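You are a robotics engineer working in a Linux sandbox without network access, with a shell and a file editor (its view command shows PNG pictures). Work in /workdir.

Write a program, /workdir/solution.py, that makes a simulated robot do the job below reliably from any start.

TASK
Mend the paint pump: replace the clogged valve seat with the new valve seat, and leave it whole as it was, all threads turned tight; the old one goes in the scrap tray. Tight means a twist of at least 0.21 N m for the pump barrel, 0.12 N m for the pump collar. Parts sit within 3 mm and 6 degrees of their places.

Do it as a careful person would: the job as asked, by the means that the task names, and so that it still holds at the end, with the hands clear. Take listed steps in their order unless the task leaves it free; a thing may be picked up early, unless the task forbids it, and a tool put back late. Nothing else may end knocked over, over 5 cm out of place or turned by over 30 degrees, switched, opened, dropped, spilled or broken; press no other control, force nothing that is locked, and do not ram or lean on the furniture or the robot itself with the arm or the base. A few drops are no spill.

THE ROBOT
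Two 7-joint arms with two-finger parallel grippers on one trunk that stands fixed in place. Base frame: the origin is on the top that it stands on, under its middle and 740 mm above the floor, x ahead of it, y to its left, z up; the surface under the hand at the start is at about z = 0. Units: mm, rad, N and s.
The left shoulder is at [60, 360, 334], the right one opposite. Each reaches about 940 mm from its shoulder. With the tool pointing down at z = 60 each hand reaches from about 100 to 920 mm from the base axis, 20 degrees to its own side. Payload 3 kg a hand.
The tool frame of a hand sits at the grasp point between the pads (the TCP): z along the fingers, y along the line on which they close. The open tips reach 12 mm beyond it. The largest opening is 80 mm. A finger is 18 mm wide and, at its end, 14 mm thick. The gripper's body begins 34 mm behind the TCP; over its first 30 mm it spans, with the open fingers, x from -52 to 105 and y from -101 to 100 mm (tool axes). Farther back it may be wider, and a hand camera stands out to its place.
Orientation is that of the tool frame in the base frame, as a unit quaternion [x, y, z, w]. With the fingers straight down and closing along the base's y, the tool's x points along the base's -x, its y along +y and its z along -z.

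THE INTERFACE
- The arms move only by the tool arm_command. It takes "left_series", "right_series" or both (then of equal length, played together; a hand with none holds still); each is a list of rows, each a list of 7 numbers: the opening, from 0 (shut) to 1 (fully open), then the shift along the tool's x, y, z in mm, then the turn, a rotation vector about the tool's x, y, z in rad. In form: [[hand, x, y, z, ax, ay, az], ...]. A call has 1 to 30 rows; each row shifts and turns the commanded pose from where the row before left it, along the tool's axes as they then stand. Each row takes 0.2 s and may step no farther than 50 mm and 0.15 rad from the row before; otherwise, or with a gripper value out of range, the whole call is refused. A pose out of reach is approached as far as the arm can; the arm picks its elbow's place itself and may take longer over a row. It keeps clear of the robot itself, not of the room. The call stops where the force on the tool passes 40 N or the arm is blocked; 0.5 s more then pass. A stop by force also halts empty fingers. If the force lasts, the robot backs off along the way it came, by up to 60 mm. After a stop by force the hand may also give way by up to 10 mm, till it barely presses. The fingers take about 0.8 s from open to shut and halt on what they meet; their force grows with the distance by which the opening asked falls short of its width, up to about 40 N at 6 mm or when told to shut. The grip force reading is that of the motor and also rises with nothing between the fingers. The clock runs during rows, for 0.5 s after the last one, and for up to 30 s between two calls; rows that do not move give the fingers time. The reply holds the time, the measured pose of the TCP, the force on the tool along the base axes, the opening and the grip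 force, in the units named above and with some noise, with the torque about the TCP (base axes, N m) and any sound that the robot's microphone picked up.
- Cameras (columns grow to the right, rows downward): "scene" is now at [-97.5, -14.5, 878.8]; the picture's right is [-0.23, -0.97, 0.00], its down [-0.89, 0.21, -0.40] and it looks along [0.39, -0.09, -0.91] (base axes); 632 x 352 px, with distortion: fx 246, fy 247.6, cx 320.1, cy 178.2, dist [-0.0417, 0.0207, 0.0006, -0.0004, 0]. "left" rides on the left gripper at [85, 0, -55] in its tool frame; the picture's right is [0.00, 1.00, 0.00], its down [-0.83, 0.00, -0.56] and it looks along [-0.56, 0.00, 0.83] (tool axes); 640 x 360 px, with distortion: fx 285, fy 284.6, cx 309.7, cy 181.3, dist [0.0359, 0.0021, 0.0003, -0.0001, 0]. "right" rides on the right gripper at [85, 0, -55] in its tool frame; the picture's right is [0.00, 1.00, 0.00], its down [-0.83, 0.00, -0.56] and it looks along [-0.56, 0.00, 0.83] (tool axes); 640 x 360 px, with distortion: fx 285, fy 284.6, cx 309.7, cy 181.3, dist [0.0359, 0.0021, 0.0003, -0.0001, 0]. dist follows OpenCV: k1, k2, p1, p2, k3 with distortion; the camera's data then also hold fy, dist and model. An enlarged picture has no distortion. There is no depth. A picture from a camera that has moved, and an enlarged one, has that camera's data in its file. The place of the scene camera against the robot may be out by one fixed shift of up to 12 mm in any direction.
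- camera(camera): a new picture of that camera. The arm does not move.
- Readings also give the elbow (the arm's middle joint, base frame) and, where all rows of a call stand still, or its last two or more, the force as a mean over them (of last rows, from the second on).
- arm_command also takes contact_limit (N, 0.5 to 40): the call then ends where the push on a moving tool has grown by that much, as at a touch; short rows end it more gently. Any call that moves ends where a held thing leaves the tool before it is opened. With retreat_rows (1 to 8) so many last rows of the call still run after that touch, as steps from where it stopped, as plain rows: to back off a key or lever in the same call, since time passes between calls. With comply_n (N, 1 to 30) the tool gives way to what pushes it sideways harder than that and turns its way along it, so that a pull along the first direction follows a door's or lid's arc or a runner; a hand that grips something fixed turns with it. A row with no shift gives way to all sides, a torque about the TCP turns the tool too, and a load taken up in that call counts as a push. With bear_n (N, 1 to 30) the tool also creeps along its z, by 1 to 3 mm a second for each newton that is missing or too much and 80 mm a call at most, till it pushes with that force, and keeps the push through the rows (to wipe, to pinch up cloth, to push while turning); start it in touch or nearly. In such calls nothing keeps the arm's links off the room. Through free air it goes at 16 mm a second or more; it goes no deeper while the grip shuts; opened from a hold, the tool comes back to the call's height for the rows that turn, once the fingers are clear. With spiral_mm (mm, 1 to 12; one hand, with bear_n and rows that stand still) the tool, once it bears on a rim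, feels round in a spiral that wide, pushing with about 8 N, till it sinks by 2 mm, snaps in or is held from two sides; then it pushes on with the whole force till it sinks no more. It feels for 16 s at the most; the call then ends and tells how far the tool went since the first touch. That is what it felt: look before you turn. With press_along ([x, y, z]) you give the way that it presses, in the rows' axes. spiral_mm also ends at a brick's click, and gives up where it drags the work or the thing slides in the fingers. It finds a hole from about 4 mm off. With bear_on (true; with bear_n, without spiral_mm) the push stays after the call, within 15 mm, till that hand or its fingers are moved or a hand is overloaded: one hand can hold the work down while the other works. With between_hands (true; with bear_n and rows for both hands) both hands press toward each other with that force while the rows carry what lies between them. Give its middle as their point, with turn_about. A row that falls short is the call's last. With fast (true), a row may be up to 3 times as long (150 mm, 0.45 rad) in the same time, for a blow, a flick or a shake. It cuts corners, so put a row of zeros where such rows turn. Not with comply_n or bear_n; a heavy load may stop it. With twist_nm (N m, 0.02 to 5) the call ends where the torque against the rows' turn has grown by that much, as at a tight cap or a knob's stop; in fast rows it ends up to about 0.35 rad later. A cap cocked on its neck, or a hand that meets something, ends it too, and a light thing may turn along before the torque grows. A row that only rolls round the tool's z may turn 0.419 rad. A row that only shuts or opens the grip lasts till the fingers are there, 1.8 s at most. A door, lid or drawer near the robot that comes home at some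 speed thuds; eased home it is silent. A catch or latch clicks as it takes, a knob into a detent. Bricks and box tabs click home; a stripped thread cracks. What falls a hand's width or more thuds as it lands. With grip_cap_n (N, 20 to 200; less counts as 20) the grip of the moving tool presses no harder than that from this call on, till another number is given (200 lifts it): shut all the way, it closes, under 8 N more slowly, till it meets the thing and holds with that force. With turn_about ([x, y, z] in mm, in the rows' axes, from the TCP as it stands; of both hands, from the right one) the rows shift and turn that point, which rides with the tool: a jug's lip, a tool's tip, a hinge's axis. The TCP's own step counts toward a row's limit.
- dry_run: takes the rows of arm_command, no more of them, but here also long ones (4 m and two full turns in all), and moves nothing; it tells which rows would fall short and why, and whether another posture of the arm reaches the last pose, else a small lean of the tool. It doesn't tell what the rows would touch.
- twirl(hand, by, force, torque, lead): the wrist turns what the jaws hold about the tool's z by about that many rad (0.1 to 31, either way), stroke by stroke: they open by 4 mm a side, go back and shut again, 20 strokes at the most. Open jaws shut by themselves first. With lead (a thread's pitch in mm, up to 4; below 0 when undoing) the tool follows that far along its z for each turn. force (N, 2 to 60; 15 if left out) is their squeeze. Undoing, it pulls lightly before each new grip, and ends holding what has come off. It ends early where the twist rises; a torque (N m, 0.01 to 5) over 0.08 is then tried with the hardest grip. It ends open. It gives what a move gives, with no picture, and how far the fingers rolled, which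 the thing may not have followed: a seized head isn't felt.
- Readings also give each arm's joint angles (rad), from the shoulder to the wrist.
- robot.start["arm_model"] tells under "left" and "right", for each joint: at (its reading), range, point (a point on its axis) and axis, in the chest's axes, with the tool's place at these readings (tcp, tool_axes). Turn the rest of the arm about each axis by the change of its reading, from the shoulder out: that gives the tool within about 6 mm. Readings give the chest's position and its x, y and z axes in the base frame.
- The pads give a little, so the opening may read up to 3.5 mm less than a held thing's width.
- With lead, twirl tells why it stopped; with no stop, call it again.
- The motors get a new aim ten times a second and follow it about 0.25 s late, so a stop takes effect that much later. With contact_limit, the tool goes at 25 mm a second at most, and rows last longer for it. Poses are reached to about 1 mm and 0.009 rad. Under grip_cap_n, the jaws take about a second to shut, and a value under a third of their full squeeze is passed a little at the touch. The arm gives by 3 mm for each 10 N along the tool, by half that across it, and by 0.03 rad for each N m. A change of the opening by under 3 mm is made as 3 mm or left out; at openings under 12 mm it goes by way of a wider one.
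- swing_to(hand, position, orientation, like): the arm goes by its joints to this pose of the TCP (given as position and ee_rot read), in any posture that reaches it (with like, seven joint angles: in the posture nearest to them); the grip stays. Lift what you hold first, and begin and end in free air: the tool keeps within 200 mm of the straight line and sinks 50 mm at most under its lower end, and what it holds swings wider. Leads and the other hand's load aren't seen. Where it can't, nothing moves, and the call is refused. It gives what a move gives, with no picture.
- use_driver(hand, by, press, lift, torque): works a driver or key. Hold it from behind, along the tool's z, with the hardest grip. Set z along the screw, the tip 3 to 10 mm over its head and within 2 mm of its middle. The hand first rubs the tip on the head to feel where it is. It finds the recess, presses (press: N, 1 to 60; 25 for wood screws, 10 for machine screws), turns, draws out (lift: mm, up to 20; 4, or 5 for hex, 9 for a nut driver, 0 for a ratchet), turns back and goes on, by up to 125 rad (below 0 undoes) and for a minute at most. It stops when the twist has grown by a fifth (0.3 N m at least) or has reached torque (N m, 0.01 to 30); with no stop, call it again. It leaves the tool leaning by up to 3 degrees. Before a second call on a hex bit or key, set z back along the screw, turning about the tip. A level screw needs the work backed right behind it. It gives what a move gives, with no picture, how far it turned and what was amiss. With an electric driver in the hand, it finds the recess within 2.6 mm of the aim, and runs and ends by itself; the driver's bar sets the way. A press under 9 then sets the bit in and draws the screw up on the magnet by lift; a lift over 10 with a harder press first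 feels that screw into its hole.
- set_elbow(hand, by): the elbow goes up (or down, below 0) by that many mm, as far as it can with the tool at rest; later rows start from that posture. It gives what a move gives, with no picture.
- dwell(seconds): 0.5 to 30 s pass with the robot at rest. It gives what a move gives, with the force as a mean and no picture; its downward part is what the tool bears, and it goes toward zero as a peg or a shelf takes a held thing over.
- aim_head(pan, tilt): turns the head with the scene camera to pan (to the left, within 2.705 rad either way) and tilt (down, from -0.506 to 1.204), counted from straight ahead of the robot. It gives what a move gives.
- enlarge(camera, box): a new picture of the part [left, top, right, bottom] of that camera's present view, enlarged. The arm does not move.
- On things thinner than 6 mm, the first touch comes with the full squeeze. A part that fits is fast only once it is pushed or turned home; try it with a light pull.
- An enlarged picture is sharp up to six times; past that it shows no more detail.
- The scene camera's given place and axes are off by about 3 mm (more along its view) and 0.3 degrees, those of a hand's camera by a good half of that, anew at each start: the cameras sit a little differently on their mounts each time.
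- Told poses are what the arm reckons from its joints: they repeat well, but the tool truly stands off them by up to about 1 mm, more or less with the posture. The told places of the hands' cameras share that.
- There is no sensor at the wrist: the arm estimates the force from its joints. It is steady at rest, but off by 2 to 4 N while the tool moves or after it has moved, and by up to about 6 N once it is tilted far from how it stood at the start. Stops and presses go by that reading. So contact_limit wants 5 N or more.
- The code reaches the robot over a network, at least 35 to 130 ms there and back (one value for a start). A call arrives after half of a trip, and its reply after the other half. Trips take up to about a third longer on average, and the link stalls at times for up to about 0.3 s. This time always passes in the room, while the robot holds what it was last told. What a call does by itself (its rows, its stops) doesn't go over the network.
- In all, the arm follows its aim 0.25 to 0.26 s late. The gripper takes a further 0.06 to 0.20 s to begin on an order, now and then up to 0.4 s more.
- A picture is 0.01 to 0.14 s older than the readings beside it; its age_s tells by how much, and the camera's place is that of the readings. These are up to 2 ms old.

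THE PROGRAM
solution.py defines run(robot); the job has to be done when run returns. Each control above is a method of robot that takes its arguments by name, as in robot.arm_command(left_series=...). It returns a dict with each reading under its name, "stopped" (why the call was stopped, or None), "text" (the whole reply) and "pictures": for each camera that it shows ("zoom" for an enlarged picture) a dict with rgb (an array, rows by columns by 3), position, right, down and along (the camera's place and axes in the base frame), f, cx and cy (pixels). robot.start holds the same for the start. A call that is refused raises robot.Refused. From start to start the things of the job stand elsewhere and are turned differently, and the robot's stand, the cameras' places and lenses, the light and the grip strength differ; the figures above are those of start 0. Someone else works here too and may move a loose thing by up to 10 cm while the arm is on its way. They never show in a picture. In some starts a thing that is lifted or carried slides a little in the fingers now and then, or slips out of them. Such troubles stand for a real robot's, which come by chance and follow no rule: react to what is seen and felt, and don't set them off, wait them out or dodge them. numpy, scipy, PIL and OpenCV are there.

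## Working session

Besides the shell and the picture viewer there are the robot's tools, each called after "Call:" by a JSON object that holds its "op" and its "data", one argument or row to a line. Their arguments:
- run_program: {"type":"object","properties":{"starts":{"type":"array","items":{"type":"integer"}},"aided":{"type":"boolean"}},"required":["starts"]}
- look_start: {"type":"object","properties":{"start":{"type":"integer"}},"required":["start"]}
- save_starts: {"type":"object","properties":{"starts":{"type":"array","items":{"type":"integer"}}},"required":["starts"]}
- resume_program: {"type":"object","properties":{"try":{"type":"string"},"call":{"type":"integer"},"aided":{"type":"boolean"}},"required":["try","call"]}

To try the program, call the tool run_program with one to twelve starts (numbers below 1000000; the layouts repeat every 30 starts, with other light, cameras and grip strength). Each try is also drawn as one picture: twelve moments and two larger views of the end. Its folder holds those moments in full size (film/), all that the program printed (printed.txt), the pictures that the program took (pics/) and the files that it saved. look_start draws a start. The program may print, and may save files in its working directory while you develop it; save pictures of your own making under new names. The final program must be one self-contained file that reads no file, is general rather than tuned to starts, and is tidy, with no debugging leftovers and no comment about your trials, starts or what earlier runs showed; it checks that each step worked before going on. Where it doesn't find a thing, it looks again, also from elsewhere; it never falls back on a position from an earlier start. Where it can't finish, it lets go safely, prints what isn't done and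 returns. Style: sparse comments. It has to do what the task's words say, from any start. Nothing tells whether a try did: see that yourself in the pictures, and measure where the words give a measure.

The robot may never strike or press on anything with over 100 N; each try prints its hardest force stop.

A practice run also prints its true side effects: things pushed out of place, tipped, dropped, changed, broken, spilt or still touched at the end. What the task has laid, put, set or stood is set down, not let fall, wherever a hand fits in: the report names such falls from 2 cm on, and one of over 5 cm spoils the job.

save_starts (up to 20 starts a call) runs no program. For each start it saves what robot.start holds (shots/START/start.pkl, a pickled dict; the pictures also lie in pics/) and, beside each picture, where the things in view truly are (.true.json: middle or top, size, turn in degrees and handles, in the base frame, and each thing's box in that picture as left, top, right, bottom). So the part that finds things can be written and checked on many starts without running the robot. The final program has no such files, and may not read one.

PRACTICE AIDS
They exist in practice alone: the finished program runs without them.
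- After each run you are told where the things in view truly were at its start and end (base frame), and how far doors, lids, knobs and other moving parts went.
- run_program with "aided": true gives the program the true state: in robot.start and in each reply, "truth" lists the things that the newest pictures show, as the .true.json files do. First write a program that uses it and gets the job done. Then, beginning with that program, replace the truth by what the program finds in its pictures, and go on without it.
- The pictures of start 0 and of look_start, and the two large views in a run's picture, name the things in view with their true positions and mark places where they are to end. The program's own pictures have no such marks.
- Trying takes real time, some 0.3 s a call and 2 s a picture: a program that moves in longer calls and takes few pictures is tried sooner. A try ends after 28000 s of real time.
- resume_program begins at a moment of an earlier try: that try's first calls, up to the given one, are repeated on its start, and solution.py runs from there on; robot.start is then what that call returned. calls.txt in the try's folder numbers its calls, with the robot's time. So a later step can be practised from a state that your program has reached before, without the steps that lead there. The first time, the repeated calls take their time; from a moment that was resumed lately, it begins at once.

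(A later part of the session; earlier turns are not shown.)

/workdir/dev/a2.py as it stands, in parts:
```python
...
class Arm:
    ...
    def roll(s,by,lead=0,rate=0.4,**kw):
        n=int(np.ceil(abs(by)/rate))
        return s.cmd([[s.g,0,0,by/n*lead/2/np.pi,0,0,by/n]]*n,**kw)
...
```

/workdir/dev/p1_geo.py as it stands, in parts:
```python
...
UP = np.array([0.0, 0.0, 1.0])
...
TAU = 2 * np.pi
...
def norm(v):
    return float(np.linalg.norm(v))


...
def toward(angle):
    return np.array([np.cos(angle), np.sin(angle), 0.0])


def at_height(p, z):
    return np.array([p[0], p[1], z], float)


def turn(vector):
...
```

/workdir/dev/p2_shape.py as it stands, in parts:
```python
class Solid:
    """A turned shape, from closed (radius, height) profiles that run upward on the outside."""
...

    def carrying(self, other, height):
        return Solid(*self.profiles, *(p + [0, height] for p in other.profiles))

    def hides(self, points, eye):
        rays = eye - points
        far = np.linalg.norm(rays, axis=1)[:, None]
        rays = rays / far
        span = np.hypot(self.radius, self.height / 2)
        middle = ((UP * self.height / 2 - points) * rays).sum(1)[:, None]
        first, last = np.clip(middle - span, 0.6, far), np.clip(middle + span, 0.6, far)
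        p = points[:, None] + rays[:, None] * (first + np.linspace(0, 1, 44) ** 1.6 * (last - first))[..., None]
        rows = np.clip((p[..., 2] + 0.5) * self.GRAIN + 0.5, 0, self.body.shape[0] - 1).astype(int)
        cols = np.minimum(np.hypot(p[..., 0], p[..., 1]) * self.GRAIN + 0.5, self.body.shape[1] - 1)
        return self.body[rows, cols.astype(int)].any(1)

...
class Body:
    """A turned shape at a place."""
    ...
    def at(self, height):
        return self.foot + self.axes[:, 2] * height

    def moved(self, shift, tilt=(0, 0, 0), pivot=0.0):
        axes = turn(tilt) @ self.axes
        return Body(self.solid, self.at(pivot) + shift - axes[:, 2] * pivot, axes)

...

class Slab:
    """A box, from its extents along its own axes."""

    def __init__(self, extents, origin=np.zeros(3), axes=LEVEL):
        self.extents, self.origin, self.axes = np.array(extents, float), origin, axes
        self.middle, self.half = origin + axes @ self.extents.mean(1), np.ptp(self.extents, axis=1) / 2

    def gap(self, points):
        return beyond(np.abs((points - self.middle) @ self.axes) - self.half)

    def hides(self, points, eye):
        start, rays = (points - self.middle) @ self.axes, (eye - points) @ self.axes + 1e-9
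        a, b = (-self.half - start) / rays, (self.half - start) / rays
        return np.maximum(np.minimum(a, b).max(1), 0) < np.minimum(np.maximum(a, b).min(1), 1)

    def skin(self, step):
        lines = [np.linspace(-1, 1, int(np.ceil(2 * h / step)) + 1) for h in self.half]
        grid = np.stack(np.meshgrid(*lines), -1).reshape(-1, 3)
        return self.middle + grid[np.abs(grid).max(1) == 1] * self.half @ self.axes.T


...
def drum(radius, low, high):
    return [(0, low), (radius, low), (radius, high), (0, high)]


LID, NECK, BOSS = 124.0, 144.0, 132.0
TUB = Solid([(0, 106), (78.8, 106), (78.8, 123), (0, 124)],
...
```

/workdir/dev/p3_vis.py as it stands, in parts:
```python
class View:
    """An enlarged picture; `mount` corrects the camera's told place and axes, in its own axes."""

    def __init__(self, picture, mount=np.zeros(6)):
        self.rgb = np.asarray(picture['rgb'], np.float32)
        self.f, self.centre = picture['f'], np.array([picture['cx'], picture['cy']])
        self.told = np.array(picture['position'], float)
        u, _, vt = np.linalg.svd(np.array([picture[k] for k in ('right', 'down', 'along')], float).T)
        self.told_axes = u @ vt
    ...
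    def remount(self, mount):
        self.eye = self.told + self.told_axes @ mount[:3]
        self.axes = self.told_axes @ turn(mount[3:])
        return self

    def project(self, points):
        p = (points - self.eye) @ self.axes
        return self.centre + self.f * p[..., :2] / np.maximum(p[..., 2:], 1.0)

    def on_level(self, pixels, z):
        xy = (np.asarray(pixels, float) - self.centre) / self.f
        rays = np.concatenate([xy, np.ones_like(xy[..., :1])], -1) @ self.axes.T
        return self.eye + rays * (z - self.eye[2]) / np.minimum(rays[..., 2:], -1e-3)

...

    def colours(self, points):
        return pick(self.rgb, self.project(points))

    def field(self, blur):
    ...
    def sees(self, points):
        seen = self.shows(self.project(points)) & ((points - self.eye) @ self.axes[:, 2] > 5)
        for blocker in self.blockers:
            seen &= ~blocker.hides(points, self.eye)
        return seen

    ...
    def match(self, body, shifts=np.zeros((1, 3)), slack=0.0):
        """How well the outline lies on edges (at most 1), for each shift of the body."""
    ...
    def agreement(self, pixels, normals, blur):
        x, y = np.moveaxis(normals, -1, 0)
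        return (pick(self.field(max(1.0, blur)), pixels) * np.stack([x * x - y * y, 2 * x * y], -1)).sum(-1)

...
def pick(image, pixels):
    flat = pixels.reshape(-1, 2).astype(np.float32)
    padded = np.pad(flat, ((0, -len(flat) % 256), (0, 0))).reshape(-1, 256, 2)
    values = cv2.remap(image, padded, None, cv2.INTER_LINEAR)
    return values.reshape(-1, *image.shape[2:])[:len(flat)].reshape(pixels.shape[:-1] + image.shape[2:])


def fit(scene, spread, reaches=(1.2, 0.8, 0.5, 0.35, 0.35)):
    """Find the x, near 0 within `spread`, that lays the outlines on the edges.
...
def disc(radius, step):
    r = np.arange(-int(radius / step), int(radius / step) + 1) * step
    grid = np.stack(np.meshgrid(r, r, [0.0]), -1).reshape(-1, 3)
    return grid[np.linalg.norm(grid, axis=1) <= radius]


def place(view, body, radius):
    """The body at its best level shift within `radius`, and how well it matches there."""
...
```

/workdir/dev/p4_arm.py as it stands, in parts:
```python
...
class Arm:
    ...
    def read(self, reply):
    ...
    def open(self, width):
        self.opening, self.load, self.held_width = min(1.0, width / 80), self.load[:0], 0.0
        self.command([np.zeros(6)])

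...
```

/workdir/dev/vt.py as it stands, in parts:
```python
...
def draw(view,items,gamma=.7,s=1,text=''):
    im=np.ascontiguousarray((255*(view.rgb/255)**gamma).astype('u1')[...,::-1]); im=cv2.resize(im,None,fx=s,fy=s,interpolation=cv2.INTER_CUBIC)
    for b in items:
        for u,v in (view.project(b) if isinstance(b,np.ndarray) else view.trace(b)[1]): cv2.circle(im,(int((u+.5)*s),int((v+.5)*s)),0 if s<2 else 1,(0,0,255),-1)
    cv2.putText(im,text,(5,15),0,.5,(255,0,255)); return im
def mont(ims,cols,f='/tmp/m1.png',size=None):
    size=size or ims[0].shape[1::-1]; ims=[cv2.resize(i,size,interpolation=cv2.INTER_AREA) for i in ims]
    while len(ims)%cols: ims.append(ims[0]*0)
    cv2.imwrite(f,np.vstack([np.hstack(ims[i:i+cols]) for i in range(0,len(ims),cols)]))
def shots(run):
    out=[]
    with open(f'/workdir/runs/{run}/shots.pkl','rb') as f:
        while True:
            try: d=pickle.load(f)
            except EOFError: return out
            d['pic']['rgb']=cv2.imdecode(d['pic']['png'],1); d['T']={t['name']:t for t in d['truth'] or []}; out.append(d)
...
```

View /tmp/m1.png

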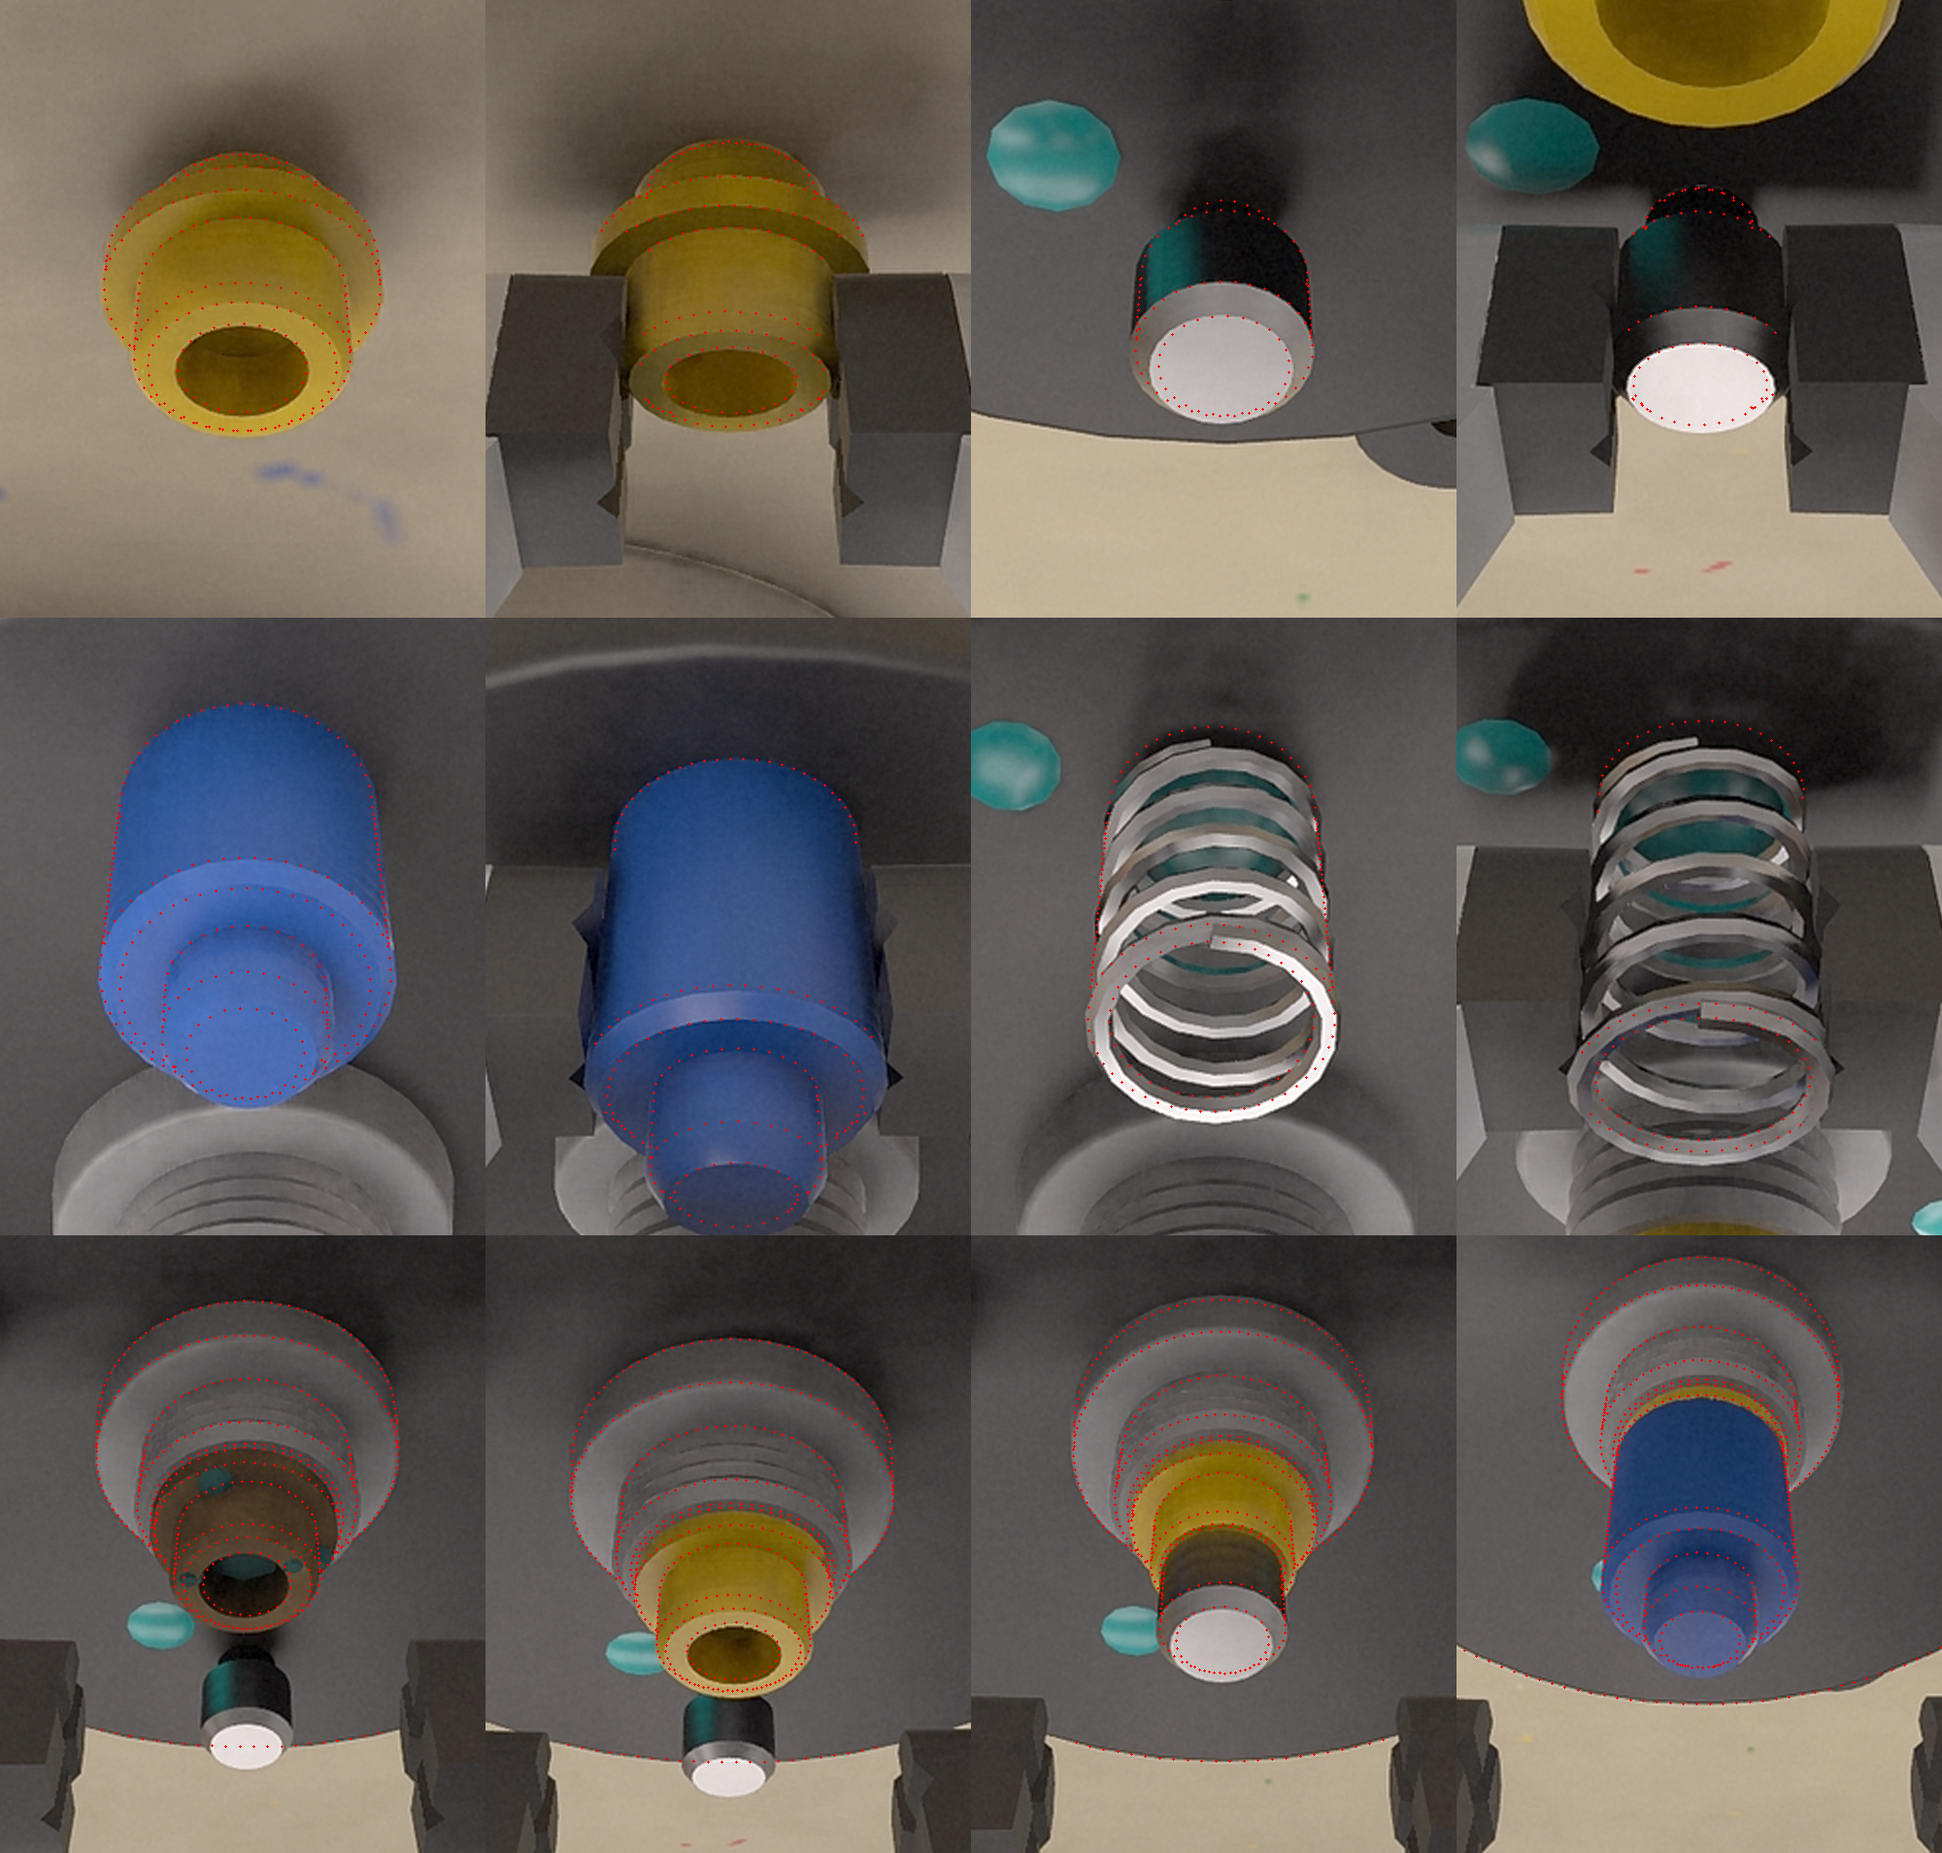

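```bash
cd /workdir && python3 - <<'E'
s=open('dev/p2_shape.py').read()
old=s[s.index("LID, NECK"):]
s=s.replace(old,'''LID, NECK, BOSS, PITCH = 124.0, 144.0, 132.0, 3.0
TUB = Solid([(0, 106), (78.7, 106), (78.7, 123.3), (0, 124)],
            [(0, 124), (22.8, 124), (21.9, 132), (0, 132)],
            [(8.5, 132), (15.4, 132), (15.4, 142.2), (13.2, 144), (8.5, 144)])
POT = Solid(drum(77, 0, 106))
SEAT = Solid([(5.5, 0), (7.2, 0), (8.1, 1), (8.1, 8), (12.4, 8), (12.4, 11), (9.2, 11), (9.2, 19), (8.3, 20),
              (5.5, 20)])
POPPET = Solid([(0, 0), (4.1, 0), (5.2, 1), (5.2, 6), (7.7, 6), (7.7, 16), (6, 18), (0, 18)])
CAGE = Solid([(0, 23), (9.7, 23), (9.7, 0), (12.45, 0), (12.45, 25.5), (11.1, 27), (0, 27)],
             [(0, 27), (6.9, 27), (6.9, 33), (5.35, 35), (0, 35)])
SPRING = Solid([(8.3, 0), (10, 0), (10, 30), (8.3, 30)])
BARREL = Solid([(0, 12), (15.5, 12), (15.5, 0), (19.4, 0), (19.4, 82), (0, 82)], drum(21.9, 82, 98))
HEAD = Solid(drum(15, 0, 24), drum(18, 24, 28))
POST = Solid(drum(70, 0, 50), drum(42, 50, 800))
BASE = Solid(drum(100, 0, 420))


''')
s=s.replace('''    def hides(self, points, eye):
        return self.solid.hides(''','''    def skin(self):
        return self.solid.rims[::4, :3] @ self.axes.T + self.foot

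    def hides(self, points, eye):
        return self.solid.hides(''')
s=s.replace('''class Slab:''','''def resting(solid, point, ground, tilt=0.0, heading=0.0):
    """A body that lies on the ground with its middle over `point`, its top tilted toward `heading`."""
    axes = turn(UP * heading) @ turn([0, tilt, 0])
    lowest = (np.vstack(solid.profiles) @ [-np.sin(tilt), np.cos(tilt)]).min()
    return Body(solid, at_height(point - axes[:, 2] * solid.height / 2, ground - lowest), axes)


class Slab:''')
s=s.replace('''    def carrying(self, other, height):
        return Solid(*self.profiles, *(p + [0, height] for p in other.profiles))
''','''    def carrying(self, other, height):
        return Solid(*self.profiles, *(p + [0, height] for p in other.profiles))
''')
open('dev/p2_shape.py','w').write(s)
s=open('dev/p3_vis.py').read()
s=s.replace('''    def colours(self, points):
        return pick(self.rgb, self.project(points))
''','''    def mask(self, colour):
        hue, spread, least = colour
        h, s, v = cv2.split(cv2.cvtColor(cv2.GaussianBlur(self.rgb, (0, 0), 0.7) / 255, cv2.COLOR_RGB2HSV))
        return ((np.abs((h - hue + 180) % 360 - 180) < spread) & (s > least) & (v > 0.08)).astype(np.float32)

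    def sample(self, image, points):
        return pick(image, self.project(points))
''')
s=s.replace("class View:","""# hue, its spread, least saturation
YELLOW, BROWN, BLUE, TEAL, RED = (51, 14, 0.5), (31, 14, 0.42), (222, 20, 0.35), (180, 22, 0.33), (356, 16, 0.35)


class View:""")
open('dev/p3_vis.py','w').write(s)
E
cat > dev/p5_find.py <<'E'
def climb(score, x, steps, rounds=4):
    """Coordinate search with halving steps."""
    x, best = np.array(x, float), score(x)
    for k in range(rounds):
        for move in np.tile(np.kron(np.diag(steps), [[1], [-1]]), (2, 1)) / 2 ** k:
            while (value := score(x + move)) > best:
                x, best = x + move, value
    return x, best


def grid(*ranges):
    return np.stack(np.meshgrid(*(np.arange(*r) for r in ranges)), -1).reshape(-1, len(ranges))


def find_tub(view):
    """A dark lid with something lighter in its middle, on a light table."""
    light = cv2.GaussianBlur(view.rgb.mean(2), (0, 0), 1.0)
    spots = np.c_[grid((100, 680, 5), (-480, 480, 5)), np.zeros(116 * 192)]
    dark = (light < 0.58 * np.median(view.sample(light, spots))) * (1 - view.mask(RED))
    rim = np.array([toward(a) for a in np.arange(20) * TAU / 20])
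    inside, outside = (view.sample(dark, spots[:, None] + rim * r + UP * LID).mean(1) for r in (66, 92))
    paint = cv2.dilate(view.mask(TEAL), np.ones((5, 5)))
    paint = view.sample(paint, spots[:, None] + np.vstack([rim * 30, rim * 45, rim * 60]) + UP * LID).max(1)
    score = inside - outside + 0.3 * paint
    return spots[score.argmax()] if score.max() > 0.7 else None


def leaflet_slabs(origin, heading):
    axes = turn(UP * heading)
    return [Slab([(-4, 8), (-212, 212), (0, 303)], origin, axes @ turn([0, 0.495, 0])),
            Slab([(0, 200), (-212, 212), (0, 12)], origin, axes),
            Slab([(100, 200), (-212, 212), (0, 190)], origin, axes)]


def find_leaflet(view):
    """The middle of the leaning sheet's lower edge and the way it faces away from the robot."""
    corners = np.array([(0, -210, 0), (0, 210, 0), (143, 210, 265), (143, -210, 265)], float)
    ways = np.roll(corners, -1, 0) - corners
    along = np.repeat(ways, 16, 0)
    edge = np.repeat(corners, 16, 0) + along * np.tile(np.linspace(0.04, 0.96, 16), 4)[:, None]
    inside = corners[0] + grid((0.06, 1, 0.11), (0.06, 1, 0.147)) @ ways[:2]
    blue = view.rgb[..., 2] / (view.rgb.sum(2) + 10)
    white = cv2.GaussianBlur(blue * (view.rgb.mean(2) > 0.6 * np.median(view.rgb)), (0, 0), 2)
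    table = np.median(view.sample(white, disc(200, 20) + [300, 0, 0]))
    white = np.clip((white - table) / 0.02, 0, 1) * np.clip(view.rgb.mean(2) / np.percentile(view.rgb, 75), 0, 1) ** 2

    def scores(origins, heading, blur):
        axes, origins = turn(UP * heading), origins[:, None]
        pixels = view.project(edge @ axes.T + origins)
        d = view.project((edge + 0.01 * along) @ axes.T + origins) - pixels
        normals = d[..., ::-1] * [1, -1] / np.linalg.norm(d, axis=-1, keepdims=True)
        return view.agreement(pixels, normals, blur).mean(1) + view.sample(white, inside @ axes.T + origins).mean(1)

    spots = grid((200, 680, 8), (-450, 450, 8), (0, 1))
    tries = [(s.max(), [*spots[s.argmax(), :2], heading])
             for heading in np.arange(-0.6, 0.61, 0.05) for s in [scores(spots, heading, 3)]]
    x, score = max((climb(lambda x: scores(at_height(x, 0)[None], x[2], 1.4)[0], x, [4, 4, 0.02])
                    for _, x in sorted(tries)[-4:]), key=lambda t: t[1])
    return (at_height(x, 0), x[2]) if score > 0.7 else None


def tray_slab(origin, heading, extents=((-65, 65), (-50, 50), (0, 28))):
    return Slab(extents, at_height(origin, 0), turn(UP * heading))


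def find_tray(view):
    red = view.mask(RED)
    spots = grid((40, 700, 4), (-520, 520, 4), (0, 1))
    near = view.sample(cv2.blur(red, (15, 15)), spots + UP * 20)
    if near.max() < 0.8:
        return None
    spots = spots[near > 0.5]
    middle = np.median(spots, 0)
    spots = disc(140, 2.5) + middle
    spots = spots[view.sees(spots + UP * 14)]
    vote = view.sample(red, spots) - 0.5

    def score(x):
        return vote @ tray_slab(x, x[2]).hides(spots, view.eye)

    first = max(([*middle[:2], heading] for heading in np.arange(0, np.pi, 0.15)), key=score)
    x, best = climb(score, first, [6, 6, 0.1])
    return (at_height(x, 0), x[2]) if best > 350 else None


def nozzle_heading(view, head):
    headings = np.arange(0, TAU, 0.01)
    rays = np.array([toward(a) for a in headings])[:, None] * np.arange(28, 47, 2.0)[:, None]
    teal = view.sample(view.mask(TEAL), head.at(19) + rays)
    teal *= ~head.hides((head.at(19) + rays).reshape(-1, 3), view.eye).reshape(teal.shape)
    found = teal.mean(1) > max(0.8 * teal.mean(1).max(), 0.4)
    return float(np.angle(np.exp(1j * headings[found]).sum())) if found.any() else None


E
cat > /tmp/t3.py <<'E'
exec(open('/workdir/dev/vt.py').read())
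def und(p):
    K=np.array([[p['f'],0,p['cx']],[0,p['fy'],p['cy']],[0,0,1]]); K2=K.copy(); K2[1,1]=p['f']
    return dict(p,rgb=cv2.undistort(np.ascontiguousarray(p['rgb']),K,np.array(p['dist']),None,K2))
for n in range(21):
    if n<20: p=und(pickle.load(open(f'shots/{n}/start.pkl','rb'))['pictures']['scene']); T={t['name']:t for c in ('left','right','scene') for t in json.load(open(f'shots/{n}/pics/000_{c}.true.json'))['things']}
    else: d=shots('020_start1')[0]; p,T=d['pic'],d['T']
    v=View(p); t=time.time(); a=find_tub(v); t1=time.time(); l=find_leaflet(v); t2=time.time(); r=find_tray(v); t3=time.time()
    L=T['leaflet']; h=np.radians(L['yaw']+90); R=T['pump scrap']
    print(n,a is not None and (a-T['pump collar']['centre'])[:2], l and ((l[0]-L['centre']+105*toward(h))[:2],round(np.degrees(l[1]-h))), r and ((r[0]-R['top'])[:2],round((np.degrees(r[1])-R['yaw']+90)%180-90)),np.array([t1-t,t2-t1,t3-t2]))
for d in shots('020_start1'):
    if d['tag'][:3] in('cal','tub'): print(round(np.degrees(nozzle_heading(View(d['pic']),Body(HEAD,[300,50,256])) or 0),1),end=' ')
E
python3 /tmp/t3.py
```

```text
0 [-5. -5.] (array([12.94, -1.84]), 0) (array([-9.75, -2.75]), 0) [0.18 1.59 0.07]
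1 [-10.   0.] (array([15.,  6.]), 0) (array([-1.75,  4.75]), 0) [0.11 1.69 0.08]
2 [ -5. -15.] (array([ 17.74, -11.82]), 1) (array([ -2.25, -11.25]), -1) [0.15 1.64 0.07]
3 [ -5. -10.] (array([15.36, -3.  ]), 0) (array([-6.5, -3.5]), -2) [0.12 1.64 0.07]
4 [ 5. 10.] (array([28.98,  6.83]), 1) (array([7.75, 6.75]), -1) [0.15 1.65 0.08]
5 [0. 5.] (array([14.22,  1.7 ]), 2) (array([1.5 , 3.25]), 0) [0.12 1.65 0.08]
6 [0. 5.] (array([22.71,  0.57]), 1) (array([1., 5.]), 0) [0.14 1.68 0.07]
7 [-10.   0.] (array([8.48, 1.83]), 1) (array([-8.5 , -0.25]), 0) [0.12 1.66 0.08]
8 [  0. -10.] (array([13.71, -4.57]), 0) (array([-5.25, -9.75]), 0) [0.14 1.63 0.07]
9 [0. 5.] (array([19.42,  4.98]), 1) (array([-0.25,  6.5 ]), 3) [0.12 1.62 0.08]
10 [-10.  -5.] (array([ 6.24, -0.82]), 1) (array([-10.25,   2.  ]), 0) [0.14 1.65 0.07]
11 [-5.  0.] (array([22.6 ,  7.15]), 0) (array([4.  , 2.75]), -1) [0.12 1.74 0.07]
12 [-5.  0.] (array([20.,  2.]), 1) (array([1. , 1.5]), 0) [0.15 1.72 0.07]
13 [10.  5.] (array([28.57, 18.53]), -2) (array([12.  ,  6.75]), 0) [0.16 1.67 0.08]
14 [ 10. -10.] (array([31.43, -7.06]), -2) (array([ 6.25, -9.75]), 1) [0.11 1.68 0.08]
15 [-10.  -5.] (array([22.98,  5.39]), -1) (array([1.  , 5.25]), 0) [0.15 1.71 0.08]
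16 [-5.  0.] (array([20.24, -2.32]), 0) (array([-1., -2.]), 0) [0.11 1.6  0.07]
17 [ 0. 10.] (array([24.9 ,  2.77]), 1) (array([5.5, 3.5]), 1) [0.13 1.59 0.08]
18 [5. 0.] (array([22.4 , -6.23]), 0) (array([ 3.  , -4.25]), 0) [0.1  1.57 0.07]
19 [-5. 10.] (array([24.6 , 13.15]), 0) (array([5.5, 9.5]), 0) [0.14 1.6  0.07]Traceback (most recent call last):
  File "/tmp/t3.py", line 9, in <module>
    L=T['leaflet']; h=np.radians(L['yaw']+90); R=T['pump scrap']
      ~^^^^^^^^^^^
KeyError: 'leaflet'
```

```bash
cd /workdir && cat > /tmp/t4.py <<'E'
exec(open('/workdir/dev/vt.py').read())
S=shots('020_start1'); P=TUB.carrying(BARREL,132).carrying(HEAD,256)
M={}
for cam in ('left','right'):
    V=[View(d['pic']) for d in S if d['cam']==cam]; b=Body(P,[300,50,0])
    x=fit(lambda x:[(v.remount(x[:6]),b.moved([*x[6:],0])) for v in V],[2,2,3,.004,.004,.004,3,3],(4,3,2,1.2,.8,.5,.5)); M[cam]=x[:6]; print(x)
    print([round(np.degrees(nozzle_heading(v.remount(x[:6]),Body(HEAD,[300,50,256])) or 0),1) for v in V])
v=View(S[1]['pic']); b0=Body(P,[300,50,0]); b,q=place(v,b0,20); print(b.foot,q)
m0=np.r_[(b0.foot-b.foot)@v.told_axes,0,0,0]
x=fit(lambda x:[(v.remount(m0+x),b0)],[4,4,8,.003,.003,.003],(3,2,1.5,1,1)); M['scene']=m0+x; print(m0+x,v.remount(m0+x).match(b0),np.degrees(nozzle_heading(v,Body(HEAD,[300,50,256]))))
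w=View(S[0]['pic'],M['scene']); l=find_leaflet(w); print(l,find_tray(w),find_tray(View(S[3]['pic'],M['scene'])))
z=View(S[2]['pic'],M['scene'])
for px,h in (((123,319),0),((479,322),0),((123,49),265),((544,52),265)): print(z.on_level(px,h))
c=np.array([(0,-210,0),(0,210,0),(143,210,265),(143,-210,265)],float)@turn(UP*l[1]).T+l[0]; e=np.vstack([np.linspace(a,b,150) for a,b in zip(c,np.roll(c,-1,0))])
mont([draw(View(S[i]['pic'],M[S[i]['cam']]),[e]) for i in (2,7,8,10)],2)
E
python3 /tmp/t4.py
```

```text
[-0.67 -1.86 -0.84 -0.    0.   -0.    0.78 -0.16]
[np.float64(-89.0), np.float64(-89.3), np.float64(-90.4), np.float64(-89.0), np.float64(-89.0), np.float64(-88.7)]
[ 0.67  0.1  -3.79  0.    0.   -0.   -0.17 -0.38]
[np.float64(-90.1), np.float64(-89.9), np.float64(-90.4), np.float64(-90.4), np.float64(-90.7), np.float64(-90.1)]
[296.13  52.16   0.  ] 0.7740068179322048
[  3.88  -0.45 -13.02   0.    -0.     0.  ] [0.8] -90.13687849338227
(array([ 508. , -190.5,    0. ]), np.float64(-0.0249999999999994)) (array([ 178.25, -144.75,    0.  ]), np.float64(1.7249999999999999)) (array([ 178.25, -144.75,    0.  ]), np.float64(1.7374999999999998))
[495.97  18.63   0.  ]
[ 490.96 -410.12    0.  ]
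[648.17  14.76 265.  ]
[ 642.9  -412.88  265.  ]
```

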